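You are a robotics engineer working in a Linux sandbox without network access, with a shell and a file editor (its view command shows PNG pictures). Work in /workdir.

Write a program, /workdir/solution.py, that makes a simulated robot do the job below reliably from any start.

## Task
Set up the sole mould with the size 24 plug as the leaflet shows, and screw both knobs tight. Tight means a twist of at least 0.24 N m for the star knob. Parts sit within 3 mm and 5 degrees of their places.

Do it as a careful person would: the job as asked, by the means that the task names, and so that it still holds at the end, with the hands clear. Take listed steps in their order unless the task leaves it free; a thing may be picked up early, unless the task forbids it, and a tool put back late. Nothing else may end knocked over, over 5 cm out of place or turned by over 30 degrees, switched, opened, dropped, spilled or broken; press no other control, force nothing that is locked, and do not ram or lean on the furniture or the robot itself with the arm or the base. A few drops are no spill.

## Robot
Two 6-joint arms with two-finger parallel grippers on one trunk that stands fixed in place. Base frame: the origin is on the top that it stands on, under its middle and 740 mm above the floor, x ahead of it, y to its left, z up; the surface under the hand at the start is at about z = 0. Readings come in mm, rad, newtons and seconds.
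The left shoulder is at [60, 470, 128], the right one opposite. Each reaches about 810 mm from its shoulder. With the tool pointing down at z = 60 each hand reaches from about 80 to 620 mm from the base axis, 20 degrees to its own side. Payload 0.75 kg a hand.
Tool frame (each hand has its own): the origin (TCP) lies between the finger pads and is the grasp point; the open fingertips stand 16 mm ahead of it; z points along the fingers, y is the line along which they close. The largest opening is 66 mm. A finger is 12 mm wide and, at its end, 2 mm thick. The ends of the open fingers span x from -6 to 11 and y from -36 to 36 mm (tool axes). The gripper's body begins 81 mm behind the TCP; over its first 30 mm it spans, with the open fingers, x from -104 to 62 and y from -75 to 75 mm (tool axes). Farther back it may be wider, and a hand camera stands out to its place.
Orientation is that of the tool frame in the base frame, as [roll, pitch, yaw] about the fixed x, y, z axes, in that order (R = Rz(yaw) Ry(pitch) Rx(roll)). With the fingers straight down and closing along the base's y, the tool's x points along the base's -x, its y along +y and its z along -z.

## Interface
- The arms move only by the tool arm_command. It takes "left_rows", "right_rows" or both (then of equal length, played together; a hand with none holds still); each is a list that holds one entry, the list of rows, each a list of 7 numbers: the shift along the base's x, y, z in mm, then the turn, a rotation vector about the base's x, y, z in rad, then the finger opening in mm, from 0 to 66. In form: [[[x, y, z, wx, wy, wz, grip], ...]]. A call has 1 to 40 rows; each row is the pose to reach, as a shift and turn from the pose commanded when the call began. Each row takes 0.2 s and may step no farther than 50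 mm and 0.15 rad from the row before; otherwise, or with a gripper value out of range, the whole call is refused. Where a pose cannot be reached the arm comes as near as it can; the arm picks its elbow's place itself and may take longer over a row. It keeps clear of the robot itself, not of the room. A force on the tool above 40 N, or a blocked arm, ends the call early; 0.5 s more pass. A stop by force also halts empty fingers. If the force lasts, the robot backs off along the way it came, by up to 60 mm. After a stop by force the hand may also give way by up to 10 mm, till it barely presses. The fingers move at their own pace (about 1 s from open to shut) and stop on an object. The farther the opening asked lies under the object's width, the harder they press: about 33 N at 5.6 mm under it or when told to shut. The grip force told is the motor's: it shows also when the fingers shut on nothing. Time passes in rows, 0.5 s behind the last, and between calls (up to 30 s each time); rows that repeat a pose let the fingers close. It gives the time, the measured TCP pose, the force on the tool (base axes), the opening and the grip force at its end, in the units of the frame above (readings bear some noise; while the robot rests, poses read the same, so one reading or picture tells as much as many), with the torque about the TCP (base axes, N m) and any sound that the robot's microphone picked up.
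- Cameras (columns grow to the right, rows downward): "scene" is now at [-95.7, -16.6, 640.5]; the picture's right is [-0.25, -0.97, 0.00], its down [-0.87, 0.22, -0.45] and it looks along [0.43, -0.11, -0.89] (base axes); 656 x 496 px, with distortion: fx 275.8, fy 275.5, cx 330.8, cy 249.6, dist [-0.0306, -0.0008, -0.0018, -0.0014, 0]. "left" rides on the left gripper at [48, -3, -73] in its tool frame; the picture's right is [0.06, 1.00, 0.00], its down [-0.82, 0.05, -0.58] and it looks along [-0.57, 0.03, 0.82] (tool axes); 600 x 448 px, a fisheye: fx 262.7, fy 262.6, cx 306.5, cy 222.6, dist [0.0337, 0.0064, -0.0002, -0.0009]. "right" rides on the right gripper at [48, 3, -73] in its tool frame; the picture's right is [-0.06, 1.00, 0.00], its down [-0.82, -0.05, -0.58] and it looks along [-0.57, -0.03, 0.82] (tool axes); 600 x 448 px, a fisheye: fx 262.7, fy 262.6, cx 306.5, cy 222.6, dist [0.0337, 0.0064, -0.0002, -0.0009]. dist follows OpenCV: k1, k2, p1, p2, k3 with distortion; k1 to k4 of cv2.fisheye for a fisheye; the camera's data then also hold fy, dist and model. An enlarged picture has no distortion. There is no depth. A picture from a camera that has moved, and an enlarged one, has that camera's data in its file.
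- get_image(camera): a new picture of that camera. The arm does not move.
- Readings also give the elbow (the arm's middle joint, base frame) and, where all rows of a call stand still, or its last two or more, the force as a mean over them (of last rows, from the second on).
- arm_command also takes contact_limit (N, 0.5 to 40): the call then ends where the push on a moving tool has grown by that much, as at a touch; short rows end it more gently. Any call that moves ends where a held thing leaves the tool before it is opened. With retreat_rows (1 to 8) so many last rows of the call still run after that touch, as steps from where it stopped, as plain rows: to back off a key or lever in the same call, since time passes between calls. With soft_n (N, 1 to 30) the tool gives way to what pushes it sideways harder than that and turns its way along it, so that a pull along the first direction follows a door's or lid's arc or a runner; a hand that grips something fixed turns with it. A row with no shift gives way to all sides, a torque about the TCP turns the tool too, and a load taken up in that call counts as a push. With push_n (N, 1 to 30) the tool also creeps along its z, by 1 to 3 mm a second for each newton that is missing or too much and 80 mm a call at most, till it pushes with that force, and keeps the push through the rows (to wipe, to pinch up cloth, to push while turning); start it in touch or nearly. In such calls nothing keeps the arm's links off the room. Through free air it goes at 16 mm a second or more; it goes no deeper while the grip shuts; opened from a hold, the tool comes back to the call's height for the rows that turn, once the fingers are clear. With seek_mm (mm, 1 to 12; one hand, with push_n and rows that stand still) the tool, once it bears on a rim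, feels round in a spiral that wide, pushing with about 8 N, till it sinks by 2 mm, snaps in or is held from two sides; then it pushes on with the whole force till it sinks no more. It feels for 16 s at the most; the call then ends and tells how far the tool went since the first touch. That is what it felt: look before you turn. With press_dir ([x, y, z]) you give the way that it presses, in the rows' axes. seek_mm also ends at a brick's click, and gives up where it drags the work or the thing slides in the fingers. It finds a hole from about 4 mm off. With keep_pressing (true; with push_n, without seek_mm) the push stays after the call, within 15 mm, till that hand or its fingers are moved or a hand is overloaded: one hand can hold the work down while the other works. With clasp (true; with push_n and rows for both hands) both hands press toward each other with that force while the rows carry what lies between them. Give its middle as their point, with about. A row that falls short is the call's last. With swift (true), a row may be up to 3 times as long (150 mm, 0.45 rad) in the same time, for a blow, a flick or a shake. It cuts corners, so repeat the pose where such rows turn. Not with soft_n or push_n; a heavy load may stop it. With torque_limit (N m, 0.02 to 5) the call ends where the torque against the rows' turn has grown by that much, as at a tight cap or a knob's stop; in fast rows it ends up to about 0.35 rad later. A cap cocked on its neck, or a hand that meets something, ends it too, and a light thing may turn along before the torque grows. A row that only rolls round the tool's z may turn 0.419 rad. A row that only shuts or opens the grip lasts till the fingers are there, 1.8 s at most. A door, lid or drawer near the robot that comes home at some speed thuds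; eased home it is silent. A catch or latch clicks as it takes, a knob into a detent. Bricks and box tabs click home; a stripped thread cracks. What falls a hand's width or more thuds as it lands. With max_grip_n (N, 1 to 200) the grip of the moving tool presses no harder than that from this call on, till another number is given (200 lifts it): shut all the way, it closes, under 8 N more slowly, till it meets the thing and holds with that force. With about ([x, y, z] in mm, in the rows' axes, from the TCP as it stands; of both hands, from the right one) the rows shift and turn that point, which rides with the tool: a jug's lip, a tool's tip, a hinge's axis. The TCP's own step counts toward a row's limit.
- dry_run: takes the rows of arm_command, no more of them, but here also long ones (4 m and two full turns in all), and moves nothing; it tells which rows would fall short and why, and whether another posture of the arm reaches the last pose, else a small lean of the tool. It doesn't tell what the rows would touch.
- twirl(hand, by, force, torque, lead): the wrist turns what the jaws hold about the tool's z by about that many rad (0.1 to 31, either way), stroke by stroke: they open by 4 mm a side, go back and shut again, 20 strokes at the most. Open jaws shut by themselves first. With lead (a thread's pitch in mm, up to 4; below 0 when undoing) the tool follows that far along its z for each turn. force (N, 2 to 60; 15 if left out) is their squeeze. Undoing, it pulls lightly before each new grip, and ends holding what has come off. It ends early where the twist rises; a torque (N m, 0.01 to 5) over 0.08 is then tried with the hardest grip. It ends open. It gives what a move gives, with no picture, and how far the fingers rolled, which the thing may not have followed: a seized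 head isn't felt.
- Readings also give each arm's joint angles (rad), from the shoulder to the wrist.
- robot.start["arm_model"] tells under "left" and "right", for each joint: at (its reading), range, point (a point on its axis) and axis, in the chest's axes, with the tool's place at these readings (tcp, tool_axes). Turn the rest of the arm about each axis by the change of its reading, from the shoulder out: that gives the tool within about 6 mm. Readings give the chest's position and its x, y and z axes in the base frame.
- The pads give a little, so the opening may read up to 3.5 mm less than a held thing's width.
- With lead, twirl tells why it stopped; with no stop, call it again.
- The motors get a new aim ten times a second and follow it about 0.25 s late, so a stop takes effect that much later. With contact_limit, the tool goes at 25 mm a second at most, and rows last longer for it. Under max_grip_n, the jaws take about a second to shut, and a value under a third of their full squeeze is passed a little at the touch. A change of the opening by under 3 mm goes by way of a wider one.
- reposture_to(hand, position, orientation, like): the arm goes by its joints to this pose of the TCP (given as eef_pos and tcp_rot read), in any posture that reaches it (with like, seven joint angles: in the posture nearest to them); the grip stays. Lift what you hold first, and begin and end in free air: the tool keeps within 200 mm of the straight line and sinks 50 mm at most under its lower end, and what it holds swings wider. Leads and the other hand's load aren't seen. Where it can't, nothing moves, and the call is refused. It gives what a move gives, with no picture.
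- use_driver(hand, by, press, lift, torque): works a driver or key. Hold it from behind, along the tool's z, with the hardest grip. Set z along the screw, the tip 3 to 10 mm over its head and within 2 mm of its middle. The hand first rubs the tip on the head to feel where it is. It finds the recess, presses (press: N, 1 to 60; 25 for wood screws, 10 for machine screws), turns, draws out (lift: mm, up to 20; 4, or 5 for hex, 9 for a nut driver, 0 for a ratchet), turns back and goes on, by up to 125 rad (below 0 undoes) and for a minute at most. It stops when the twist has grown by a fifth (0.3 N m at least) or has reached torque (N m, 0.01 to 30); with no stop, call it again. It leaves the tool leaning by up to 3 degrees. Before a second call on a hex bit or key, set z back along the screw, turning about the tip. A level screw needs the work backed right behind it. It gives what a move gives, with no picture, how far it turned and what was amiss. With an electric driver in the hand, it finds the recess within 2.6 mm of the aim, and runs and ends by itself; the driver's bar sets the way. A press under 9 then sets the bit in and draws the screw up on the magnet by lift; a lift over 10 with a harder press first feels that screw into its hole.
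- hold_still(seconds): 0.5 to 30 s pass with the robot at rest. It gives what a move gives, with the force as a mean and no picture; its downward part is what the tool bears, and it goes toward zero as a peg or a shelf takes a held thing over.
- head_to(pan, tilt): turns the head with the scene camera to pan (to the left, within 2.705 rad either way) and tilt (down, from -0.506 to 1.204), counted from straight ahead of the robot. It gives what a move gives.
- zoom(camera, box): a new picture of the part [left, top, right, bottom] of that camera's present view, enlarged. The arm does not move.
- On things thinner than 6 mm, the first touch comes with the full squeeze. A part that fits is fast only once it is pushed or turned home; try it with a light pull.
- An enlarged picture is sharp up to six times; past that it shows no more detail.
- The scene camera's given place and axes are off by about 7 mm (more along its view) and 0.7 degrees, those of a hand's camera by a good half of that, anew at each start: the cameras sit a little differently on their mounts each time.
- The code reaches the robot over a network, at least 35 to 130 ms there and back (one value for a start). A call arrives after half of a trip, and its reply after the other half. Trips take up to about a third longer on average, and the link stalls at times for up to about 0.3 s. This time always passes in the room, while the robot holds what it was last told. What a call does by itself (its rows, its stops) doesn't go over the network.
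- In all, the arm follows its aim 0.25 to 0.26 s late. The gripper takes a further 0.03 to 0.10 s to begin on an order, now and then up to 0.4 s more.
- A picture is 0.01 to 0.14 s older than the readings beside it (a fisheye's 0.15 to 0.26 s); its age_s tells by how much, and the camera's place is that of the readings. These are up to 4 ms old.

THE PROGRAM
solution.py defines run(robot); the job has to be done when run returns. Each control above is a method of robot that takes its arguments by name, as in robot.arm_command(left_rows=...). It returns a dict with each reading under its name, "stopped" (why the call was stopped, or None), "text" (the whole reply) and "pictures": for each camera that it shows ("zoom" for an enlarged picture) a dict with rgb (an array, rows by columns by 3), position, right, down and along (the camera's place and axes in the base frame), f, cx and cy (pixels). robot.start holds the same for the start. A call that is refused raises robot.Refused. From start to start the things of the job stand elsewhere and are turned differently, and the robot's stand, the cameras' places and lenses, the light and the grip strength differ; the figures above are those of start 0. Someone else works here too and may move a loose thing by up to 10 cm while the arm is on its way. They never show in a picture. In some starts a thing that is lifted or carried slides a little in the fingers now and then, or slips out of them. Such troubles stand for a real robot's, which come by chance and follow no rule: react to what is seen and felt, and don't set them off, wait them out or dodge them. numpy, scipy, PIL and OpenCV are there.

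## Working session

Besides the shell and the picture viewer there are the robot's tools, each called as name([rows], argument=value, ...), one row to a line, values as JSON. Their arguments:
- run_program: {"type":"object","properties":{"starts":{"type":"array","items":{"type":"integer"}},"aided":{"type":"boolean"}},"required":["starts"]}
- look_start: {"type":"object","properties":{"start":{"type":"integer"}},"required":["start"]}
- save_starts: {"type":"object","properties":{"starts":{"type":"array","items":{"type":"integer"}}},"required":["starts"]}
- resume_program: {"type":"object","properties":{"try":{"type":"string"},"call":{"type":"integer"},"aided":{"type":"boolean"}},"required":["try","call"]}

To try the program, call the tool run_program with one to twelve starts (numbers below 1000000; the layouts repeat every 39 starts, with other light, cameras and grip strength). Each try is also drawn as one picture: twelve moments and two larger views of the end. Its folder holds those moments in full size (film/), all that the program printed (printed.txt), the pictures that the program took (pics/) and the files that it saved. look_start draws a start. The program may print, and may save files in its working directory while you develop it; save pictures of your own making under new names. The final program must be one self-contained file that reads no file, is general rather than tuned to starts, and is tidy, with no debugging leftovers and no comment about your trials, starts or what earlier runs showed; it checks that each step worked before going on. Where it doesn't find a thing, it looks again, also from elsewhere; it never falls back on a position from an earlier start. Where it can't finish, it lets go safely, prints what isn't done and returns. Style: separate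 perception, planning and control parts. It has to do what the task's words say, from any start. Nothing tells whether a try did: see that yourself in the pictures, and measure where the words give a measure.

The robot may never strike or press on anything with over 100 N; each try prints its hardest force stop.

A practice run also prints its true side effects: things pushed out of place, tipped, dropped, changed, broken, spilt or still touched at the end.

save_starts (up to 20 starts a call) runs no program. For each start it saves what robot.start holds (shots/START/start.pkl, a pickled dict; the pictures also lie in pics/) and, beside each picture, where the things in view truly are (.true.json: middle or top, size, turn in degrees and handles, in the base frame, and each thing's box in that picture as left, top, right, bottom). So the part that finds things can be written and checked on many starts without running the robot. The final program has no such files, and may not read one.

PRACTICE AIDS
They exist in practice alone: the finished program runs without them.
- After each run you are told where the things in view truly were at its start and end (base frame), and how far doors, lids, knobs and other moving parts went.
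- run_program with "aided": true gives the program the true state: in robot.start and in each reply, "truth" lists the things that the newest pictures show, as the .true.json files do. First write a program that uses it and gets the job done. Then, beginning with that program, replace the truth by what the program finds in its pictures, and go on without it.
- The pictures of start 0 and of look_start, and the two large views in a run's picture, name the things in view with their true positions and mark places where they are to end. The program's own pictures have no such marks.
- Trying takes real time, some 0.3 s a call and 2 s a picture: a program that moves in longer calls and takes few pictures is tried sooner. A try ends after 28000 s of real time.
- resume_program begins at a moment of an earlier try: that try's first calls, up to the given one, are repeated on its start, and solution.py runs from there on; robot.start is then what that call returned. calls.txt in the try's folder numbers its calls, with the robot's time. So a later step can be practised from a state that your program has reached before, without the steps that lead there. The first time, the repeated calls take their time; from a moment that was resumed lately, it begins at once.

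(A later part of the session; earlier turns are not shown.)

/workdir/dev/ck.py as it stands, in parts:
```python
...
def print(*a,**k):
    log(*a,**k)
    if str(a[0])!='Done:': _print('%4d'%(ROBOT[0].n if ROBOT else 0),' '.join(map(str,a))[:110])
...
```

```bash
cd /workdir; cat src/50_plan.py src/70_hand.py src/90_main.py
```

```text
# ======================================================================================================
# Planning
# ======================================================================================================

OPEN = 66.0
# The mould is bolted down near a corner of the room; the walls are this far behind it and to its right.
CORNER_FROM_MOULD = np.array([365.0, -600.0])
NEAREST_CORNER = np.array([630.0, -570.0])
FINGERTIP = np.array([2.5, 0.0, 16.0])
TILTS = (0, 0.15, -0.15, 0.3, -0.3, 0.45, -0.45, 0.65, -0.65, 0.85, -0.85)

# Where a part may be gripped: middle, heading of the closing line, width, height of the fingertips, cost.
GRIPS = {
    "heel": [((6, 0), np.pi / 2, 48.8, 8.5, 0.0), ((0, 0), 0, 46.6, 8.5, 0.6)],
    "toe": [((-14, 0), np.pi / 2, 61.5, 8.5, 0.0)],
    "waist": [((-3, 0), np.pi / 2, 52.0, 8.5, 0.0), ((0, 0), 0, 41.1, 8.5, 0.0)],
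    "plug": [((0, 0), k * np.pi / 9, 17.8, 6.0, 0.0) for k in range(9)],
    "ring": [((-4, 40.4), np.pi / 2, 29.0, 5.0, 0.0), ((-4, -42.2), np.pi / 2, 25.5, 5.0, 0.0)],
    "top": [((0, 0), np.pi / 2, 21.0, 24.0, 0.0)],
    "knob": [((0, 0), (k + 0.5) * np.pi / 3, 34.5, 12.0, 0.0) for k in range(3)],
}
# Heights above a part's seat: of the rims that it has to pass, where it is let go, and where it is well clear.
CAVITY_DEPTH = MOULD_TOP - CAVITY_FLOOR
RIMS = {"heel": [CAVITY_DEPTH], "toe": [CAVITY_DEPTH], "waist": [INSERT_HEIGHT, CAVITY_DEPTH], "plug": [INSERT_HEIGHT],
        "ring": [STUD_TOP - MOULD_TOP, INSERT_HEIGHT - CAVITY_DEPTH], "top": [STUD_TOP - SEATS["top"][2, 3], TOP_BOSS],
        "knob": [STUD_TOP - PLATES_TOP - 1]}
DROP = {"heel": 1.0, "toe": 1.0, "waist": 1.0, "plug": 10.5, "ring": 3.5, "top": -0.5, "knob": 6.0}
# Ways round: how far to rise and to draw the arm in or out, and how far the waist may swing toward the trunk.
DETOURS = ((0, 0, 3), (25, 0, 3), (50, 0, 3), (15, 0, 1.35), (25, 70, 3), (25, 0, 1.15), (50, 70, 3), (50, 0, 0.95),
           (90, 40, 3), (50, 70, 1.1), (50, 160, 3), (100, 70, 0.9), (100, 160, 1.0), (170, 250, 0.8))
RISE = {"ring": 48.0, "top": 40.0}


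class Grasp:
    """The tool's pose in a part's frame. The toe is nearly as wide as the jaws, so they slide on from its tip."""

    def __init__(self, kind, middle, heading, width, height, cost, tilt):
        axes = fingers_down(heading + np.pi / 2) @ about_y(tilt)
        tip = np.array([*middle, (height if abs(tilt) < 0.5 or height > 10 else 4) + 4.8 * abs(np.sin(tilt))])
        self.tool = frame(axes, tip - axes @ (FINGERTIP * (0 if kind == "knob" else 1, 1, 1)))
        self.width, self.tilt, self.cost = width, tilt, cost + 1.5 * abs(tilt)
        self.opening = min(OPEN, width + 16)
        self.entry = shifted(self.tool, (22.0 if kind == "toe" else 0, 0, 0))


GRASPS = {kind: [Grasp(kind, middle, heading + flip, width, height, cost, tilt)
                 for middle, heading, width, height, cost in grips for flip in (0, np.pi) for tilt in TILTS]
          for kind, grips in GRIPS.items()}


def hand_points(opening):
    """Points on the fingers and on the gripper's body, in the tool's frame."""
    z = np.r_[16, 12, 8, 4, 0, -6, -12, -20, -28, -36, -48, -60, -72]
    at, points = [-72, -36, -12, 16], []
    for level, low, high, outer in zip(z, *(np.interp(z, at, values) for values in (
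            [-28, -21, -12.4, -2.3], [26, 17, 13.1, 7.4], [43, 43, 14, 2]))):
        points.append(grid(np.linspace(low, high, 4), np.linspace(0, outer, 2 + int(outer / 9)), [level]))
    fingers = [finger_points(np.concatenate(points), opening, side) for side in (-1, 1)]
    body = grid(np.linspace(-104, 62, 12), np.linspace(-75, 75, 11), [-81, -111, -150])
    return np.concatenate(fingers + [body, grid([48, 70], [-18, 18], [-60, -75])])


def part_points(kind):
    """Points all over a part's outside."""
    loop = SHAPES[kind][0].loops[0][0][::12]
    return np.concatenate([np.c_[loop * share, np.full(len(loop), height)]
                           for share in (1, 0.85, 0.7, 0.5, 0.25) for height in (0, SHAPES[kind][0].top)])


def clearance(points, things):
    """The least distance of the points from the things, up to 12 mm."""
    least, low, high = 12.0, points.min(0), points.max(0)
    for thing in things:
        if norm(np.clip(thing.place, low, high)[:2] - thing.place[:2]) < RADIUS[thing.kind] + 12:
            local = carry(inverse(thing.pose), points)
            for prism in thing.shape:
                near = local[(local[:, 2] < prism.top + 12) & (local[:, 2] > prism.bottom - 12)]
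                if len(near):
                    gaps = np.maximum(-prism.depth_at(near), np.maximum(near[:, 2] - prism.top, prism.bottom - near[:, 2]))
                    least = min(least, gaps.min())
    return least


def approach(tool, rise=22.0):
    """The two poses that lead to a place of work: just above it, and farther back along the fingers."""
    near = shifted(tool, rise * UP)
    return near, shifted(near, -35 * tool[:3, 2])


class Move:
    """One hand carries a thing to a goal, which is its seat or a place on the table on the way there."""

    def __init__(self, cost, thing, hand, grasp, goal, final):
        self.cost, self.thing, self.hand, self.grasp, self.goal, self.final = cost, thing, hand, grasp, goal, final


class Planner:
    RELAY_COST = 1.6

    def __init__(self, scene, hands):
        self.scene, self.hands = scene, hands

    def room(self, points):
        """How far the points keep from the walls, less a margin."""
        corner = self.scene.mould.place[:2] + CORNER_FROM_MOULD if self.scene.all("mould") else NEAREST_CORNER
        return min(corner[0] - points[:, 0].max(), points[:, 1].min() - corner[1]) - 10

    def elbow_room(self, arm, joints):
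        """How far the leaning upper arm keeps from the wall, which may stand right beside the robot."""
        heading = arm.sense * joints[0]
        lean = UPPER_ARM[2] * np.sin(joints[1]) * np.array([[np.cos(heading), np.sin(heading), 0]])
        return self.room(arm.shoulder + lean) - 20

    def strain(self, hand, tool):
        """How awkward a pose is for the arm; infinite where it is out of reach."""
        joints = hand.calibration.rough_joints(tool)
        room = np.minimum(joints - hand.arm.limits[:, 0], hand.arm.limits[:, 1] - joints)
        if joints[2] < 0.48 or room.min() < 0.1 or joints[4] < 0.2 or self.elbow_room(hand.arm, joints) < 0:
            return np.inf
        return 5 * max(0, 1.0 - joints[2]) ** 2 + 2 * max(0, 0.5 - room[5]) + max(0, 0.7 - joints[4])

    def station(self, hand, grasp, thing, pose, seat=False):
        """The cost of having the hand at a thing that lies at pose."""
        tool = shifted(pose, seat * DROP[thing.kind] * UP) @ grasp.tool
        stages = [tool, *approach(tool if seat else pose @ grasp.entry, RISE.get(thing.kind, 22.0) if seat else 22.0)]
        cost = max(self.strain(hand, stage) for stage in stages)
        if cost == np.inf or (seat and abs(grasp.tilt) > (0 if thing.kind == "knob" else 0.5)):
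            return np.inf
        points, others = hand_points(grasp.opening), self.scene.besides(thing) + self.scene.body
        if seat:
            points = points[points[:, 2] < 10]
        placed = [carry(stage, points) for stage in stages + [pose @ grasp.entry] * (not seat)]
        gap = min(min(clearance(where, others), self.room(where)) for where in placed)
        lowest = placed[0][points[:, 2] < -20, 2].min()
        return cost + grasp.cost / 2 + 0.12 * (12 - min(gap, lowest)) * (not seat or gap < 2.5) if min(
            gap, lowest - 8) > 0.5 else np.inf

    def allowed(self, hand, grasp, pose):
        """Asks the robot whether the arm keeps clear of its own body there, with a little to spare."""
        tool = pose @ grasp.tool
        body = min(self.scene.body, key=lambda part: norm((part.place - tool[:3, 3])[:2]))
        away = (tool[:3, 3] - body.place) * (1, 1, 0)
        if norm(away) > 220:
            return True
        return hand.can_reach([shifted(tool, 100 * (unit(away) + UP)), approach(tool)[1], shifted(tool, -3 * unit(away))])

    def transfer(self, thing, seats, avoid=()):
        """The best next move that brings a thing toward one of some poses in its seat, or None."""
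        picks, places = {}, {}
        for hand in self.hands:
            for grasp in GRASPS[thing.kind]:
                picks[hand, grasp] = self.station(hand, grasp, thing, thing.pose) + avoid.count((hand, grasp))
                places[hand, grasp] = min((self.station(hand, grasp, thing, seat, True), k) for k, seat in enumerate(seats))
        last = min(places, key=places.get)
        options = [(picks[key] + places[key][0], key, seats[places[key][1]]) for key in picks]
        options += [(picks[key] + places[last][0] + self.RELAY_COST, key, None) for key in picks]
        for cost, (hand, grasp), seat in sorted(options, key=lambda option: option[0]):
            if cost < np.inf and self.allowed(hand, grasp, thing.pose):
                goal = self.relay_spot(thing, (hand, grasp), last) if seat is None else seat
                if goal is not None:
                    return Move(cost, thing, hand, grasp, goal, seat is not None)
        return None

    def relay_spot(self, thing, giver, taker):
        """A free place on the table where one grasp can leave the thing and another can take it up."""
        others = self.scene.besides(thing) + self.scene.body
        outline = part_points(thing.kind)
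        outline[:, :2] += 14 * unit(outline[:, :2])
        spots = grid(np.arange(130, 480, 25.0), np.arange(-350, 351, 25.0))
        order = sum(np.maximum(0, abs(norm(spots - hand.arm.shoulder[:2]) - 400) - 90) ** 2 for hand, _ in (giver, taker))
        order = order / 20 + norm(spots - thing.place[:2]) + norm(spots - self.scene.mould.place[:2]) / 2
        order += 3 * np.maximum(0, 190 - norm(spots))
        found = []
        for spot in spots[np.argsort(order)]:
            for change in np.arange(-4, 4) * np.pi / 4:
                pose = flat(*spot, yaw_of(thing.pose) + change)
                points = carry(pose, outline)
                if clearance(points, others) < 11:
                    continue
                cost = sum(self.station(hand, grasp, thing, pose) for hand, grasp in (giver, taker))
                if cost < np.inf:
                    found.append((cost + 0.05 * abs(change) + 0.004 * len(found) + 1 - self.scene.bare(points), pose))
            if len(found) > 120:
                break
        for _, pose in sorted(found, key=lambda option: option[0])[:20]:
            if self.allowed(*giver, pose) and self.allowed(*taker, pose):
                return pose
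        return None

    def route(self, hand, goal):
        """Joint angles that lead the hand, with what it holds, clear of all things to a pose."""
        points = hand_points(max(hand.opening, hand.grip))
        if hand.held:
            points = np.r_[points, carry(hand.held.pose, part_points(hand.held.kind))]
        others = self.scene.things + self.scene.body
        ends = [hand.joints, hand.joints_for(goal)]

        def detour(joints, lift, draw, swing):
            """The posture that is higher, nearer to the middle of the arm's range and swung away from the trunk."""
            pose = hand.arm.pose(joints)
            out = (pose[:3, 3] - hand.arm.shoulder) * (1, 1, 0)
            pose = shifted(pose, lift * UP + np.clip(330 - norm(out), -draw, draw) * unit(out))
            while hand.arm.joints(pose)[2] < 0.45:
                pose = shifted(pose, -5 * unit(out))
            result = hand.arm.joints(pose)
            result[3::2] = np.clip(joints[3::2] + wrapped(result[3::2] - joints[3::2]), -3, 3)
            result[0] = min(result[0], swing)
            return result

        best = (-np.inf, None)
        for lift, draw, swing in DETOURS:
            path = [ends[0], *(detour(end, lift, draw, swing) for end in ends if lift), ends[1]]
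            gaps = []
            for before, after in zip(path, path[1:]):
                for share in np.linspace(0, 1, 2 + int(abs(after - before) @ (30, 25, 15, 8, 8, 5))):
                    joints = before + share * (after - before)
                    where = carry(hand.calibration.pose(joints), points)
                    gaps.append(min(clearance(where, others), where[:, 2].min() - 40, self.room(where),
                                    self.elbow_room(hand.arm, joints) + 12))
            gap = min(gaps) - min(gaps[0], gaps[-1], 11)
            if gap > best[0] and not hand.can_follow(path[1:]):
                gap -= 30
            if gap > best[0]:
                best = (gap, path[1:])
            if gap > -0.5:
                break
        DEBUG and best[0] < -0.5 and log("  ROUTE tight", best[0])
        return best[1]


# ======================================================================================================
# Control
# ======================================================================================================

class Setback(Exception):
    """A step did not work; it may work after a new look at the table."""


class Hand:
    """Moves one arm to true poses, making up for its calibration and for the give in its joints.

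    A joint rests below its command by its sag and trails it by its friction, so the command leads by both.
    The trim is what the last landings still missed by.
    """

    def __init__(self, robot, side):
        self.robot, self.side = robot, side
        self.arm = Kinematics(robot.start, side)
        self.calibration = Calibration(self.arm)
        self.eye = Eye(robot, side, self.calibration)
        self.grip = OPEN
        self.held = self.grasp = None
        self.parked = None
        self.trim, self.landings = np.zeros(6), 0
        self.take(robot.start)
        self.command = self.command_for(self.joints)

    def take(self, reply):
        self.reply = reply
        self.joints = self.arm.joints(tool_reading(reply, self.side))
        self.opening = reply[self.side + "_gripper_width"]
        self.push = reply[self.side + "_force"][2]
        return reply

    @property
    def pose(self):
        return self.calibration.pose(self.joints)

    @property
    def holding(self):
        return self.grip == 0 and self.opening > 0.6 * self.grasp.width

    @property
    def laden(self):
        return self.held is not None and self.held.kind in LARGE

    def tool_for(self, goal, height):
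        """The tool's pose that has the held part at a height above a goal."""
        return shifted(goal, height * UP) @ inverse(self.held.pose)

    def command_for(self, joints, way=0.0):
        """The command that brings the joints to these angles, each turning the given way (-1 to 1)."""
        reach = norm((self.arm.pose(joints)[:3, 3] - self.arm.shoulder)[:2]) / 1000
        sag = np.array([0, 0.040 * reach, 0.008, 0, 0, 0])
        friction = np.array([0.0014, 0.027 * reach, 0.005, 0.0015, 0.0035, 0.0023])
        if self.laden:
            sag = sag + (0, 0.024 * reach, 0.010, 0, 0, 0)
            friction = friction + (0.001, 0.015 * reach, 0.006, 0.002, 0.003, 0.003)
        return joints - sag + way * friction + self.trim

    def joints_for(self, pose):
        """The joint readings at which the tool truly has this pose."""
        asked = self.arm.pose(self.calibration.rough_joints(pose))
        for _ in range(3):
            asked = nudged(asked, difference(pose, self.calibration.pose(self.arm.joints(asked))))
        return self.arm.joints(asked)

    def dry_run(self, path):
        """What the robot says about a way through a list of joint angles, and how many rows that took."""
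        origin, before, rows, last = self.arm.pose(self.command), self.joints, [], np.zeros(3)
        for joints in path:
            count = int(np.clip(abs(joints - before).max() / 0.3, 1, 36 // len(path)))
            for k in range(count):
                step = difference(self.arm.pose(self.command_for(before + (joints - before) * (k + 1) / count)), origin)
                turns = [step[3:] + 2 * np.pi * whole * unit(step[3:]) for whole in (-1, 0, 1)]
                last = turns[np.argmin(norm(turns - last))]
                rows.append([*map(float, step[:3]), *map(float, last), float(self.grip)])
            before = joints
        try:
            return self.robot.dry_run(**{self.side + "_rows": [rows]})["text"], len(rows)
        except self.robot.Refused as why:
            DEBUG and log("  dry refused", why)
            return "", len(rows)

    def can_follow(self, path):
        text = self.dry_run(path)[0]
        DEBUG and "fall short" in text and log("  dry:", text[:300])
        return "fall short" not in text

    def can_reach(self, poses):
        text, count = self.dry_run([self.joints_for(pose) for pose in poses])
        return str(count) not in re.findall(r"\d+", text.split("(")[0])

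    def check(self, reply):
        self.parked = None
        if self.take(reply)["stopped"]:
            self.command = self.joints
            raise Setback(f"the {self.side} arm was stopped: {reply['stopped']}")

    def send(self, rows, **limits):
        self.check(self.robot.arm_command(**{self.side + "_rows": [rows]}, **limits))

    def drive(self, commands, pace):
        """Leads the command through a list of joint angles, by pace mm a row at most."""
        poses = [self.arm.pose(self.command)]
        for before, joints in zip([self.command] + commands, commands):
            probes = [self.arm.pose(before + (joints - before) * k / 8) for k in range(9)]
            steps = np.array([difference(b, a) for a, b in zip(probes, probes[1:])])
            count = int(np.ceil(8 * max(norm(steps[:, :3]).max() / pace, norm(steps[:, 3:]).max() / 0.14, 0.1)))
            poses += [self.arm.pose(before + (joints - before) * (k + 1) / count) for k in range(count)]
        origin, rows = poses[0], []
        for previous, pose in zip(poses, poses[1:] + poses[-1:]):
            if len(rows) == 40 or norm(difference(pose, origin)[3:]) > 2.8:
                self.send(rows)
                origin, rows = previous, []
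            rows.append([*map(float, difference(pose, origin)), float(self.grip)])
        self.send(rows)
        self.command = commands[-1]

    def follow(self, path, pace=35.0):
        """Leads the joints through a list of angles."""
        ways = np.clip(np.diff([self.joints, *path], axis=0) / 0.002, -1, 1)
        self.drive([self.command_for(joints, way) for joints, way in zip(path, ways)], pace)
        self.landings = 0

    def go(self, *poses, pace=15.0):
        """Moves along straight lines."""
        path, before = [], self.pose
        for pose in poses:
            step = difference(pose, before)
            count = 1 + int(norm(step[:3]) / 15)
            path += [self.joints_for(nudged(before, step * (k + 1) / count)) for k in range(count)]
            before = pose
        self.follow(path, pace)

    def aim(self, command):
        """Sets a command close to the present one, by the joints, which is the arm's most exact way."""
        pose = self.arm.pose(command)
        try:
            self.check(self.robot.reposture_to(
                hand=self.side, position=pose[:3, 3].tolist(), like=np.insert(command, 2, 0).tolist(),
                orientation=Rotation.from_matrix(pose[:3, :3]).as_euler("xyz").tolist()))
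            self.command = command
        except self.robot.Refused as why:
            DEBUG and log("  reposture refused", why)
            self.drive([command], 15.0)

    def descent(self, pose, rise):
        """The joints above a pose and at it, and the way that each one turns in between."""
        top, end = self.joints_for(shifted(pose, rise * UP)), self.joints_for(pose)
        return top, end, np.where(end - top > -0.0005, 1.0, -1.0)

    def lower(self, pose, rise=5.0, touching=False):
        """Comes down on a pose from above. Each joint arrives from the same side every time, so its miss repeats."""
        top, end, way = self.descent(pose, rise)
        self.aim(self.command_for(top - (0.008 if self.laden else 0.004) * way, -way))
        self.aim(self.command_for(end, way))
        if not touching:
            self.landings += 1
            self.trim = self.trim + (end - self.joints) / min(self.landings, 3)

    def sink(self, pose):
        """Goes on down after a landing, with all joints still turning the same way."""
        _, end, way = self.descent(pose, 5.0)
        self.aim(self.command_for(end, way))

    def descend(self, goal, height, free=np.inf):
        """Sinks the held part in short steps to a height above a goal, making up for what it lags or leads by.

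        Above the height free it touches nothing, so there each joint's miss goes into the trim.
        """
        at = (self.pose @ self.held.pose)[2, 3] - goal[2, 3]
        lag, push = 0.0, self.push
        for step in np.r_[np.linspace(at, height, 2 + int(abs(at - height) / 6))[1:], height, height]:
            if step == height and (at < height + 0.8 or at < height + 3 and self.push > push + 5):
                break
            self.sink(self.tool_for(goal, step - lag))
            at = (self.pose @ self.held.pose)[2, 3] - goal[2, 3]
            DEBUG and log("    descend %.1f" % step, (difference(self.pose @ self.held.pose, goal) * [1, 1, 1, 57, 57, 57]).round(1), self.push)
            if min(step, at) > free:
                self.trim = self.trim + (self.joints_for(self.tool_for(goal, step)) - self.joints) / 3
            else:
                lag = np.clip(lag + (at - step) / 2, -3, 3)

    def lift(self, height):
        """Rises straight up."""
        self.go(shifted(self.pose, height * UP))

    def roll(self, angle, pace, torque=None):
        """Turns the wrist clockwise, seen from above; tells whether it got there without meeting the torque."""
        axis, count = self.arm.pose(self.command)[:3, 2], min(39, 1 + int(abs(angle) / pace))
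        rows = [[0.0, 0.0, 0.0, *map(float, axis * angle * min(1, (k + 1) / count)), float(self.grip)]
                for k in range(count + 1)]
        try:
            self.send(rows, **({"torque_limit": torque} if torque else {}))
        except Setback:
            DEBUG and log("  roll stopped:", self.reply["stopped"])
            if not torque or "torque" not in self.reply["stopped"]:
                raise
            return False
        self.command = self.command + np.eye(6)[5] * angle * self.arm.sense
        return True

    @property
    def twist(self):
        """The torque that the hand puts on what it turns clockwise."""
        return -np.dot(self.reply[self.side + "_wrist_torque"], self.arm.pose(self.joints)[:3, 2])

    def sway(self, pose, shifts):
        """Sinks to a pose while waist and wrist alone, which have little friction, shift the tool sideways."""
        _, end, way = self.descent(pose, 5.0)
        start, nimble = self.joints, [0, 4]
        slope = self.calibration.model(end)[2][:2, nimble]
        commands, before = [], start
        for k, shift in enumerate(shifts):
            joints = start + (end - start) * min(1, 2 * (k + 1) / len(shifts))
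            joints[nimble] += np.linalg.solve(slope, shift)
            way[nimble] = np.clip((joints - before)[nimble] / 0.001, -1, 1)
            commands.append(self.command_for(joints, way))
            before = joints
        self.drive(commands, 15.0)

        self.grip = opening
        self.send([[0.0] * 6 + [float(opening)]] * 2)


def run(robot):
    job = Job(robot)
    if not job.work():
        print("Not done:", ", ".join(NAMES[kind] for kind in STEPS[job.done:]))
    try:
        job.park()
    except Setback as why:
        print("The hands are not parked:", why)
```

```bash
cd /workdir; cat src/35_fingers.py src/38_calibration.py; cat dev/off.py dev/rs.py; for s in 0 2 3 5 6 7 8 9; do echo "== $s"; grep -E "Setback|Done|Not done|While|MOVE" runs/035_start$s/log.txt | cut -c1-130; done
```

```text
# ---- The fingers as the hand's camera sees them, in the tool's frame; y counts outward from the pad. ----

FINGER_EDGES = [((7.35, -0.05, 16.0), (-2.3, -0.1, 16.0)),
                ((-2.3, -0.1, 16.0), (-20.65, 5.0, -35.0)),
                ((7.35, 2.0, 16.0), (13.1, 13.9, -12.0))]
FINGER_HULLS = [[(7.4, 0, 16), (-2.3, 0, 16), (7.4, 2, 16), (15, 18, -21), (-28, 7, -56), (-28, 10, -81),
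                 (12, 30, -40), (5, 12, -81)],
                [(13, 18, -19), (17, 20, -36), (17, 43, -36), (24, 45, -50), (26, 43, -70), (-20, 45, -81),
                 (0, 45, -30), (-22, 14, -81), (25, 25, -70)]]


def finger_points(points, opening, side):
    points = np.array(points, float)
    points[..., 1] = side * (points[..., 1] + opening / 2)
    return points


class FingerOutline:
    """Stands in for a prism: the straight edges that outline both fingertips."""

    def __init__(self, opening):
        rows = []
        for side in (-1, 1):
            for start, end in finger_points(FINGER_EDGES, opening, side):
                share = np.linspace(0.12, 0.9, 24)[:, None]
                rows.append(np.c_[start + share * (end - start), np.tile([*unit(end - start), 1.0], (24, 1))])
        self.rows = np.concatenate(rows)

    def edge_points(self, eye, spacing):
        return self.rows

    def depth_at(self, points):
        return np.zeros(len(points))

    def hides(self, points, eye, margin):
        return np.zeros(len(points), bool)


def mask_rim(picture):
    """Leaves out the dark corners of a fisheye picture."""
    if picture.model == "fisheye":
        columns, rows = np.meshgrid(np.arange(picture.size[0]), np.arange(picture.size[1]))
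        picture.usable[np.hypot(columns - picture.centre[0], rows - picture.centre[1]) > 1.1 * picture.focal[0]] = 0


def mask_fingers(picture, mount, opening):
    cover = np.zeros_like(picture.usable)
    for side in (-1, 1):
        for hull in FINGER_HULLS:
            corners = carry(inverse(mount), finger_points(hull, opening, side))
            corners = corners[:, None, None] + np.linspace(0, 1, 7)[:, None] * (corners - corners[:, None])[:, :, None]
            corners = corners.reshape(-1, 3)
            pixels = picture.pixels(corners[corners[:, 2] > (-99 if picture.model == "fisheye" else 8)])
            cv2.fillConvexPoly(cover, cv2.convexHull(np.rint(pixels).astype(np.int32)), 1)
    picture.usable[cv2.dilate(cover, np.ones((7, 7), np.uint8)) > 0] = 0


def find_mount(pictures, nominal, opening):
    """Where the camera truly sits in the tool's frame, from the fingertips in its pictures."""
    fingers = Thing("plug", frame())
    fingers.shape = [FingerOutline(opening)]
    axes = nominal[:3, :3]
    spread = np.zeros((6, 6))
    spread[:3, :3] = axes @ np.diag([4.0, 4.0, 8.0]) ** 2 @ axes.T
    spread[3:, 3:] = np.eye(3) * 0.005 ** 2
    view = View(pictures, nominal, spread)
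    for size in (1.0, 0.3):
        traces = traces_of([view], [fingers], ())
        steps = size * grid(np.arange(-9, 9.1, 0.6), np.arange(-9, 9.1, 0.6), np.arange(-15, 15.1, 1.0)) @ axes.T
        score = sweep(traces, [trace.by_view[..., :3] for trace in traces], steps, reach=90)
        view.pose = shifted(view.pose, steps[score.argmax()])
    fit([view], [fingers])
    return view.pose, support([view], [fingers])[0]


# ---- Where the hands truly are ----

class Calibration:
    """Learns from the hand camera's sightings how the true tool pose differs from the one that is read.

    The unknowns: an offset for each joint, the sag of shoulder, elbow and wrist, the place and turn of
    the arm's foot, the lengths of the links, and a small shift and turn of the tool.
    """

    SPREAD = np.array([0.02, 0.015, 0.02, 0.06, 0.06, 0.05] + [0.015, 0.015, 0.01] + [10, 10, 1.5, 0.003, 0.003, 0.015]
                      + [1.5, 1.5, 1.5, 1.5] + [0.7, 0.3, 0.7, 0.005, 0.005, 0.005])
    PLAY = np.array([0.0015, 0.001, 0.0015, 0.003, 0.003, 0.004])

    def __init__(self, arm):
        self.arm = arm
        self.values = np.zeros(len(self.SPREAD))
        self.cov = np.diag(self.SPREAD ** 2)
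        self.seen_at, self.remainder = np.zeros(6), np.zeros(6)

    def model(self, joints):
        """The true tool pose, its derivative by the unknowns and that by the joints."""
        pose, points, axes = self.arm.chain(joints)
        masses = ((points[1] + points[2]) / 2, (points[2] + points[3]) / 2, points[3] + 100 * pose[:3, 2])
        loads = [sum(axes[k] @ np.cross(mass - points[k], -UP) for mass in masses[first:]) / scale
                 for k, first, scale in ((1, 0, 1000), (2, 1, 450), (4, 2, 100))]
        sag = np.eye(6)[:, [1, 2, 4]] * loads
        pose, points, axes = self.arm.chain(joints + self.values[:6] + sag @ self.values[6:9])
        by_joints = np.r_[np.cross(axes, pose[:3, 3] - points).T, axes.T]
        foot = np.eye(6)
        foot[:3, 3:] = np.cross(np.eye(3), pose[:3, 3] - self.arm.shoulder).T
        links = np.zeros((6, 4))
        links[:3] = np.array([unit(points[2] - points[1]), axes[3], axes[1], pose[:3, 2]]).T
        rigid = np.c_[foot, links, np.kron(np.eye(2), pose[:3, :3])]
        return nudged(pose, rigid @ self.values[9:]), np.c_[by_joints, by_joints @ sag, rigid], by_joints

    def pose(self, joints):
        """The true tool pose; near the last sighting it holds what the model could not explain there."""
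        return nudged(self.model(joints)[0], np.exp(-np.sum((joints - self.seen_at) ** 2) / 0.2) * self.remainder)

    def rough_joints(self, pose):
        return self.arm.joints(shifted(pose, -self.values[9:12])) - self.values[:6]

    def believe(self, joints):
        pose, slope, by_joints = self.model(joints)
        return Belief(pose, slope @ self.cov @ slope.T + (by_joints * self.PLAY ** 2) @ by_joints.T)

    def learn(self, joints, seen):
        """Takes in what a picture made of believe(joints)."""
        before = self.believe(joints)
        gain = self.cov @ self.model(joints)[1].T @ np.linalg.inv(before.cov)
        self.values = self.values + gain @ difference(seen.pose, before.pose)
        self.cov = self.cov - gain @ (before.cov - seen.cov) @ gain.T + np.diag((0.015 * self.SPREAD) ** 2)
        self.seen_at, self.remainder = joints, difference(seen.pose, self.model(joints)[0])


def moved_by(belief, offset):
    """The belief about a frame that rides on the given one."""
    pose = belief.pose @ offset
    lever = np.eye(6)
    lever[:3, 3:] = np.cross(np.eye(3), pose[:3, 3] - belief.place).T
    return Belief(pose, lever @ belief.cov @ lever.T)


from lib import *
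exec(open('/workdir/src/90_main.py').read());exec(open('/workdir/dev/ck.py').read());log=print=_print
cv2.setNumThreads(1)
class R:
    Refused=KeyError
    def dry_run(s,**k): return {'text':'every row'}
def offline(path): return load('/workdir/runs/'+path+'.pkl',R())
def run(robot):
    j=resume(robot,RESUME);j.work();j.park()
== 0
  20 MOVE heel right 0.03 0 True [122. -66.  -0.] [269.  -9.]
  66 Done: heel insert
  71 MOVE toe left 0.78 0.3 True [ 82. 228.   0.] [ 270. -107.]
 120 Done: toe insert
 125 MOVE waist left 0.22 -0.15 True [261. 154.  -0.] [269. -53.]
 158 Done: waist insert
 163 MOVE plug right 0.0 0 True [ 132. -260.   -0.] [269. -52.]
 196 Done: size 24 plug
 202 MOVE ring left 0.57 -0.3 True [440. 274.  -0.] [270. -63.]
 246 Done: ring plate
 251 MOVE top right 0.0 0 True [ 344. -389.    0.] [270. -63.]
 287 Done: top plate
 293 MOVE knob right 0.0 0 True [ 141. -165.   -0.] [233.  23.]
 380 Done: star knob
 385 MOVE knob right 0.01 0 True [ 190. -247.   -0.] [ 307. -149.]
 473 Done: star knob
== 2
  19 MOVE heel left 0.41 0.15 True [168. 261.   0.] [363. -26.]
  63 Done: heel insert
  68 MOVE toe left 0.8 0.45 True [206. 126.   0.] [ 363. -124.]
 105 Done: toe insert
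 113 MOVE waist left 1.6 0 False [ 75. 313.   0.] [205.   0.]
 139 MOVE waist right 0.0 0 True [205.   0.   0.] [363. -70.]
 183 Done: waist insert
 189 MOVE plug right 0.0 0 True [ 205. -337.    0.] [363. -69.]
 192 Setback: the size 24 plug is not where it was
 207 MOVE plug right 0.0 0 True [ 246. -296.    0.] [363. -69.]
 213 Setback: the size 24 plug is not where it was
 228 MOVE plug right 0.0 0 True [ 246. -296.    0.] [363. -69.]
 234 Setback: the size 24 plug is not where it was
 249 MOVE plug right 0.0 0 True [ 246. -296.    0.] [363. -69.]
 255 Setback: the size 24 plug is not where it was
 270 MOVE plug right 0.0 0 True [ 246. -296.    0.] [363. -69.]
 304 Setback: the size 24 plug does not sit in its place
 328 MOVE plug right 1.38 0 True [362. -67.  29.] [363. -69.]
 337 Setback: the fingers missed the size 24 plug
 339 Not done: size 24 plug, ring plate, top plate, star knob, star knob
== 3
  20 MOVE heel right 0.26 -0.15 True [130. -95.  -0.] [308.  32.]
  36 Setback: the heel insert is not where it was
  55 MOVE heel left 0.48 0.3 True [123.   1.  -0.] [308.  32.]
  98 Done: heel insert
 103 MOVE toe left 0.35 -0.15 True [261. 185.   0.] [307. -66.]
 137 Done: toe insert
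 143 MOVE waist right 0.26 0.15 True [207. -44.  -0.] [307. -12.]
 178 Done: waist insert
 185 MOVE plug right 0.59 0.3 True [  82. -349.   -0.] [307. -11.]
 221 Done: size 24 plug
 226 MOVE ring left 0.09 0 True [286. 373.  -0.] [308. -22.]
 252 Setback: the left arm was stopped: stopped (left hand): the arm was blocked; the commanded pose is now the measured one
 280 MOVE ring left 0.09 0 True [153. 151.   0.] [308. -22.]
 317 Done: ring plate
 322 MOVE top right 0.05 0 True [ 397. -384.    0.] [308. -22.]
 361 Done: top plate
 366 MOVE knob right 0.0 0 True [  89. -220.   -0.] [ 345. -108.]
 376 Setback: the right arm was stopped: stopped in row 7 (right hand): the held thing left the tool; the commanded pose is now th
 389 MOVE knob right 0.01 0 True [ 364. -221.    0.] [ 345. -108.]
 478 Done: star knob
 503 Setback: the star knob is out of reach
 526 Setback: the star knob is out of reach
 549 Setback: the star knob is out of reach
 572 Setback: the star knob is out of reach
 595 Setback: the star knob is out of reach
 618 Setback: the star knob is out of reach
 618 Not done: star knob
== 5
  20 MOVE heel left 0.03 0 True [162.  12.  -0.] [361.  80.]
  63 Done: heel insert
  69 MOVE toe left 0.26 0.15 True [240. 514.   0.] [361. -18.]
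 105 Done: toe insert
 110 MOVE waist left 0.0 0 True [300. 316.  -0.] [360.  36.]
 143 Done: waist insert
 148 MOVE plug right 0.45 -0.3 True [ 249. -204.   -0.] [360.  37.]
 173 Setback: the right arm was stopped: stopped in row 8 (right hand): the held thing left the tool; the commanded pose is now th
 198 Setback: the size 24 plug is out of reach
 219 Setback: the size 24 plug is out of reach
 240 Setback: the size 24 plug is out of reach
 261 Setback: the size 24 plug is out of reach
 282 Setback: the size 24 plug is out of reach
 282 Not done: size 24 plug, ring plate, top plate, star knob, star knob
== 6
  19 MOVE heel left 1.05 0.3 True [203. 101.  -0.] [316.  84.]
  67 Done: heel insert
  73 MOVE toe left 0.26 0 True [232. 522.   0.] [316. -14.]
 106 Done: toe insert
 111 MOVE waist left 0.0 0 True [186. 257.  -0.] [315.  40.]
 151 Done: waist insert
 157 MOVE plug right 0.87 0.45 True [  87. -358.   -0.] [315.  41.]
 174 Setback: the size 24 plug is not where it was
 190 MOVE plug right 0.29 0.15 True [ 156. -290.   -0.] [315.  41.]
 231 Done: size 24 plug
 236 MOVE ring left 0.0 0 True [461. 412.   0.] [316.  30.]
 282 Done: ring plate
 287 MOVE top right 0.37 -0.15 True [ 439. -311.    0.] [316.  30.]
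 339 Done: top plate
 345 MOVE knob right 0.0 0 True [181. -74.  -0.] [353. -56.]
 439 Done: star knob
 447 MOVE knob right 1.63 0 False [ 394. -137.   -0.] [180.   0.]
 476 MOVE knob left 0.0 0 True [179.   0.   0.] [280. 116.]
 573 Done: star knob
== 7
  20 MOVE heel left 0.0 0 True [219.   4.  -0.] [374.  87.]
  36 Setback: the heel insert is not where it was
  54 MOVE heel left 0.22 0.15 True [261.  38.   0.] [374.  87.]
  91 Done: heel insert
  96 MOVE toe left 0.22 -0.15 True [127. 242.  -0.] [375. -11.]
 135 Done: toe insert
 140 MOVE waist left 0.0 0 True [246. 172.   0.] [374.  43.]
 176 Done: waist insert
 182 MOVE plug left 0.0 0 True [143.  15.  -0.] [374.  44.]
 188 Setback: the size 24 plug is not where it was
 204 MOVE plug left 0.0 0 True [144.  15.  -0.] [374.  44.]
 237 Done: size 24 plug
 242 MOVE ring left 0.0 0 True [382. 407.   0.] [375.  33.]
 281 Done: ring plate
 286 MOVE top right 0.53 0.3 True [ 434. -308.    0.] [375.  33.]
 335 Done: top plate
 340 MOVE knob right 0.14 0 True [ 264. -366.    0.] [413. -53.]
 437 Done: star knob
 442 MOVE knob right 1.63 0 False [ 460. -145.   -0.] [230.   0.]
 472 MOVE knob left 0.0 0 True [228.   2.   0.] [338. 119.]
 568 Done: star knob
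== 8
  19 MOVE heel right 0.17 0 True [ 208. -144.   -0.] [376. -10.]
  64 Done: heel insert
  70 MOVE toe left 0.84 0.45 True [115. 155.  -0.] [ 376. -108.]
 114 Setback: the left arm was stopped: stopped (left hand): the held thing left the tool; the commanded pose is now the measured 
 136 Done: toe insert
 141 MOVE waist left 0.47 0.3 True [477. 126.  -0.] [375. -54.]
 179 Done: waist insert
 185 MOVE plug right 0.0 0 True [ 119. -276.   -0.] [375. -53.]
 218 Setback: the size 24 plug does not sit in its place
 242 MOVE plug right 1.56 0.15 True [374. -55.  28.] [375. -53.]
 251 Setback: the fingers missed the size 24 plug
 275 Setback: the size 24 plug is out of reach
 295 MOVE plug right 1.64 -0.15 True [374. -55.  28.] [375. -53.]
 304 Setback: the fingers missed the size 24 plug
 328 Setback: the size 24 plug is out of reach
 347 Setback: the size 24 plug is out of reach
 347 Not done: size 24 plug, ring plate, top plate, star knob, star knob
== 9
  20 MOVE heel left 0.52 -0.15 True [167. 133.  -0.] [372. -20.]
  66 Done: heel insert
  71 MOVE toe left 0.8 0.45 True [443. 368.   0.] [ 371. -118.]
 113 Done: toe insert
 119 MOVE waist right 0.0 0 True [170.  -0.  -0.] [371. -64.]
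 163 Done: waist insert
 168 MOVE plug right 0.0 0 True [ 379. -311.   -0.] [371. -63.]
 174 Setback: the size 24 plug is not where it was
 189 MOVE plug right 0.0 0 True [ 379. -312.    0.] [371. -63.]
 195 Setback: the size 24 plug is not where it was
 210 MOVE plug right 0.0 0 True [ 379. -312.    0.] [371. -63.]
 216 Setback: the size 24 plug is not where it was
 231 MOVE plug right 0.0 0 True [ 379. -312.    0.] [371. -63.]
 237 Setback: the size 24 plug is not where it was
 252 MOVE plug right 0.0 0 True [ 379. -312.    0.] [371. -63.]
 258 Setback: the size 24 plug is not where it was
 273 MOVE plug right 0.0 0 True [ 379. -312.    0.] [371. -63.]
 279 Setback: the size 24 plug is not where it was
 281 Not done: size 24 plug, ring plate, top plate, star knob, star knob
```

```bash
cd /workdir; sed -n '/^ 189 MOVE/,/^ 215 /p' runs/035_start2/log.txt | cut -c1-220 | head -50; echo; sed -n '/^ 168 MOVE/,/^ 174 Set/p' runs/035_start9/log.txt | cut -c1-220; sed -n '/^ 182 MOVE/,/^ 188 Set/p' runs/035_start7/log.txt | cut -c1-220; sed -n '/^ 157 MOVE/,/^ 174 Set/p' runs/035_start6/log.txt | cut -c1-220; ls runs/035_start9; sed -n 165,178p runs/035_start9/calls.txt | cut -c1-200
```

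```text
 189 MOVE plug right 0.0 0 True [ 205. -337.    0.] [363. -69.]
 192   settle 1 [-0.1  0.8  0.3  0.3  0.   0.2] top 0.81/181 mould 0.97/52 plug 0.15/48
 192 Setback: the size 24 plug is not where it was
 200 ring 1.49 [0.97 0.65]
 201 top 1.44 [0.93 0.84]
 202 knob 1.41 [0.98]
 203 knob 1.38 [0.97]
 204 plug 1.46 [0.92]
 204 {23: (0.77, np.float64(91.4)), 24: (0.97, np.float64(84.5)), 25: (0.73, np.float64(81.5))}
 205 plug 1.44 [0.92]
 205 {23: (0.96, np.float64(-90.5)), 24: (0.77, np.float64(-96.1)), 25: (0.89, np.float64(-92.1))}
 206 plug 1.44 [0.93]
 206 {23: (0.88, np.float64(-89.8)), 24: (0.75, np.float64(-85.4)), 25: (0.97, np.float64(-91.0))}
 207 tin 0.88 [0.64]
 207 MOVE plug right 0.0 0 True [ 246. -296.    0.] [363. -69.]
 210   settle 1 [-0.6 -0.4  0.3  0.   0.1  0.2] mould 0.96/76 top 0.79/59 knob 0.93/24 knob 0.87/39 plug 0.91/49 plug 0.91/41
 213   settle 1 [-0.9 -0.2 -0.1  0.   0.1  0.2] mould 0.97/39 top 0.80/64 knob 0.97/30 knob 0.84/43 plug 0.47/161 plug 0.94/47
 213 Setback: the size 24 plug is not where it was
 221 ring 1.49 [0.97 0.65]
 222 top 1.44 [0.93 0.84]
 223 knob 1.41 [0.98]
 224 knob 1.38 [0.98]
 225 plug 1.46 [0.92]
 225 {23: (0.77, np.float64(91.3)), 24: (0.97, np.float64(84.4)), 25: (0.73, np.float64(81.4))}
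 226 plug 1.44 [0.92]
 226 {23: (0.96, np.float64(-90.6)), 24: (0.77, np.float64(-96.4)), 25: (0.89, np.float64(-92.1))}
 227 plug 1.44 [0.93]
 227 {23: (0.88, np.float64(-89.8)), 24: (0.74, np.float64(-85.1)), 25: (0.97, np.float64(-91.0))}
 228 tin 0.88 [0.64]
 228 MOVE plug right 0.0 0 True [ 246. -296.    0.] [363. -69.]
 231   settle 1 [ 0.1 -0.2  0.6  0.1 -0.   0.2] mould 0.94/84 top 0.78/56 knob 0.94/26 knob 0.88/39 plug 0.92/48 plug 0.94/41
 234   settle 1 [-0.6  0.1 -0.1  0.1 -0.1  0.2] mould 0.96/37 top 0.79/68 knob 0.96/25 knob 0.87/40 plug 0.41/160 plug 0.94/44
 234 Setback: the size 24 plug is not where it was
 242 ring 1.49 [0.97 0.65]
 243 top 1.44 [0.93 0.84]
 244 knob 1.41 [0.98]
 245 knob 1.38 [0.97]
 246 plug 1.46 [0.92]
 246 {23: (0.77, np.float64(91.4)), 24: (0.96, np.float64(84.5)), 25: (0.73, np.float64(81.6))}
 247 plug 1.44 [0.92]
 247 {23: (0.97, np.float64(-90.6)), 24: (0.77, np.float64(-96.2)), 25: (0.89, np.float64(-92.1))}
 248 plug 1.44 [0.93]
 248 {23: (0.88, np.float64(-89.9)), 24: (0.74, np.float64(-85.5)), 25: (0.97, np.float64(-91.0))}
 249 tin 0.88 [0.63]
 249 MOVE plug right 0.0 0 True [ 246. -296.    0.] [363. -69.]
 252   settle 1 [ 0.1 -0.   0.2  0.   0.   0.1] mould 0.95/76 top 0.78/61 knob 0.95/24 knob 0.89/38 plug 0.93/49 plug 0.94/41
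 255   settle 1 [-0.7 -0.2 -0.4 -0.   0.   0.2] mould 0.98/37 top 0.80/66 knob 0.97/27 knob 0.83/40 plug 0.47/161 plug 0.92/43
 255 Setback: the size 24 plug is not where it was
 263 ring 1.49 [0.97 0.64]
 264 top 1.44 [0.93 0.84]

 168 MOVE plug right 0.0 0 True [ 379. -311.   -0.] [371. -63.]
 171   settle 1 [-0.8  0.6  0.5  0.  -0.   0.2] top 0.83/104 knob 0.94/53 plug 0.89/49 plug 0.87/17
 174   settle 1 [-0.3  0.1 -0.8  0.1  0.   0. ] top 0.75/73 knob 0.94/55 plug 0.50/161 plug 0.94/17
 174 Setback: the size 24 plug is not where it was
 182 MOVE plug left 0.0 0 True [143.  15.  -0.] [374.  44.]
 185   settle 1 [-1.3 -0.1  0.6 -0.1  0.1  0.1] mould 0.68/174 plug 0.93/49 heel 0.93/40 toe 0.95/55 waist 0.96/55
 188   settle 1 [-1.1 -0.1 -0.2 -0.  -0.  -0. ] mould 0.88/169 plug 0.53/160 heel 0.92/38 toe 0.74/61 waist 0.96/64
 188 Setback: the size 24 plug is not where it was
 157 MOVE plug right 0.87 0.45 True [  87. -358.   -0.] [315.  41.]
 161 mount right 0.96 [-4.5  0.8  1.6]
 162   settle 1 [ 1.4 -3.4  3.6  1.4  3.5 -3.1] top 0.89/88 mould 0.88/239 knob 0.97/45 heel 0.96/44 toe 0.93/81 waist 0.95/75
 165   settle 1 [ 0.1  0.5 -0.7  0.1 -0.1  0. ] top 0.89/154 mould 0.89/300 knob 0.95/72 knob 0.95/65 heel 0.95/58 toe 0.91/60 waist 0.94/74
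 168   settle 1 [-0.  -0.7 -0.  -0.2  0.  -0. ] mould 0.81/254 knob 0.96/62 knob 0.96/43 heel 0.96/37 toe 0.93/56 waist 0.94/45
 171   settle 1 [-0.2 -0.1 -0.6  0.  -0.  -0. ] plug 0.96/40
 174   settle 1 [ 1.2 -0.1 -0.   0.  -0.1  0. ] plug 0.08/92
 174   settle 1 [ 1.3 -0.2  0.1  0.  -0.1  0. ] plug 0.09/92
 174   settle 3 [ 1.4 -0.1 -0.1  0.  -0.2  0.1] plug 0.09/92
 174   settle 8 [ 2.  -0.1 -0.   0.  -0.3  0.2] plug 0.09/92
 174 Setback: the size 24 plug is not where it was
calls.txt
ck1.pkl
ck2.pkl
ck3.pkl
film
film.png
log.txt
pics
printed.txt
solution.py
165 188.1 s arm_command
166 189.2 s head_to
167 190.3 s hold_still
168 190.4 s get_image
169 192.2 s dry_run
170 195.6 s arm_command
171 195.7 s get_image
172 197.4 s arm_command
173 197.5 s get_image
174 197.6 s zoom
175 199.2 s arm_command
176 201.1 s arm_command
177 201.3 s dry_run
178 204.7 s arm_command
```

```bash
cd /workdir; ls runs/035_start9/pics | grep -v json | tr '\n' ' ' | cut -c1-1500; echo; cat > dev/pic.py <<'E'
import sys,glob,os
def picmap(run):
    calls=[l.split() for l in open(f'/workdir/runs/{run}/calls.txt') if l[0].isdigit()]
    files=sorted(f for f in glob.glob(f'/workdir/runs/{run}/pics/*') if not f.endswith('json'))
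    return calls,files
if __name__=='__main__':
    c,f=picmap(sys.argv[1]);n=[x[0] for x in c if x[3] in('get_image','zoom')]
    print(len(n),len(f))
    f=f[len(f)-len(n):]
    for k in sys.argv[2:]: print(k,f[n.index(k)])
E
python3 dev/pic.py 035_start9 173 174; python3 dev/pic.py 035_start6 173 174;  python3 dev/pic.py 035_start2 212 213
```

```text
000_left.png 000_right.png 000_scene.png 008_scene.png 009_zoom.png 010_zoom.png 012_zoom.png 013_zoom.png 015_zoom.png 016_zoom.png 018_zoom.png 019_zoom.png 020_zoom.png 021_zoom.png 022_zoom.png 023_zoom.png 028_left.png 029_zoom.png 030_left.png 034_left.png 038_left.png 041_left.png 044_left.png 051_left.png 054_left.png 057_left.png 060_left.png 066_left.png 069_left.png 073_left.png 079_left.png 085_scene.png 088_left.png 091_left.png 099_left.png 106_left.png 108_left.png 112_left.png 117_left.png 121_left.png 124_left.png 127_left.png 133_left.png 139_scene.png 143_right.png 144_zoom.png 145_right.png 149_right.png 152_right.png 155_right.png 158_right.png 164_right.png 168_right.png 170_right.png 173_right.png 179_right.png 182_right.png 184_right.png 189_right.png 194_scene.png 197_right.png 199_right.png 200_zoom.png 208_scene.png 209_zoom.png 210_zoom.png 211_zoom.png 212_zoom.png 213_zoom.png 214_zoom.png 215_zoom.png 216_zoom.png 220_right.png 222_right.png 223_zoom.png 231_scene.png 232_zoom.png 233_zoom.png 234_zoom.png 235_zoom.png 236_zoom.png 237_zoom.png 238_zoom.png 239_zoom.png 243_right.png 245_right.png 246_zoom.png 253_scene.png 254_zoom.png 255_zoom.png 256_zoom.png 257_zoom.png 258_zoom.png 259_zoom.png 260_zoom.png 261_zoom.png 265_right.png 267_right.png 268_zoom.png 275_scene.png 276_zoom.png 277_zoom.png 278_zoom.png 279_zoom.png 280_zoom.png 281_zoom.png 282_zoom.png 283_zoom.png 286_right.png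 289_right.png 290_zoom.png 297_scene.png 298_zoom.

120 123
173 /workdir/runs/035_start9/pics/199_right.png
174 /workdir/runs/035_start9/pics/200_zoom.png
153 156
173 /workdir/runs/035_start6/pics/200_right.png
174 /workdir/runs/035_start6/pics/201_zoom.png
133 136
212 /workdir/runs/035_start2/pics/242_right.png
213 /workdir/runs/035_start2/pics/243_zoom.png
```

```bash
cd /workdir; cat dev/mont.py; python3 dev/mont.py tmp/a.png 3 0.8 runs/035_start9/pics/199_right.png runs/035_start6/pics/200_right.png runs/035_start2/pics/242_right.png runs/035_start9/pics/200_zoom.png runs/035_start6/pics/201_zoom.png runs/035_start2/pics/243_zoom.png; python3 -c "
from PIL import Image;print(Image.open('/workdir/runs/035_start9/pics/200_zoom.png').size)"; ls runs/035_start9/pics/*.json | head -2
```

```text
import cv2,numpy as np,sys
def mont(ims,cols,scale=1):
    h=max(i.shape[0] for i in ims); w=max(i.shape[1] for i in ims)
    rows=(len(ims)+cols-1)//cols
    out=np.zeros((rows*h,cols*w,3),np.uint8)
    for k,i in enumerate(ims):
        r,c=divmod(k,cols); out[r*h:r*h+i.shape[0],c*w:c*w+i.shape[1]]=i
    if scale!=1: out=cv2.resize(out,None,fx=scale,fy=scale,interpolation=cv2.INTER_AREA if scale<1 else cv2.INTER_CUBIC)
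    return out
if __name__=='__main__':
    out,cols,scale=sys.argv[1],int(sys.argv[2]),float(sys.argv[3])
    ims=[]
    for f in sys.argv[4:]:
        i=cv2.imread(f); cv2.putText(i,'/'.join(f.split('/')[-3:])[-34:],(3,14),0,0.45,(0,255,255),1); ims.append(i)
    cv2.imwrite(out,mont(ims,cols,scale))
(600, 600)
runs/035_start9/pics/000_left.json
runs/035_start9/pics/000_right.json
```

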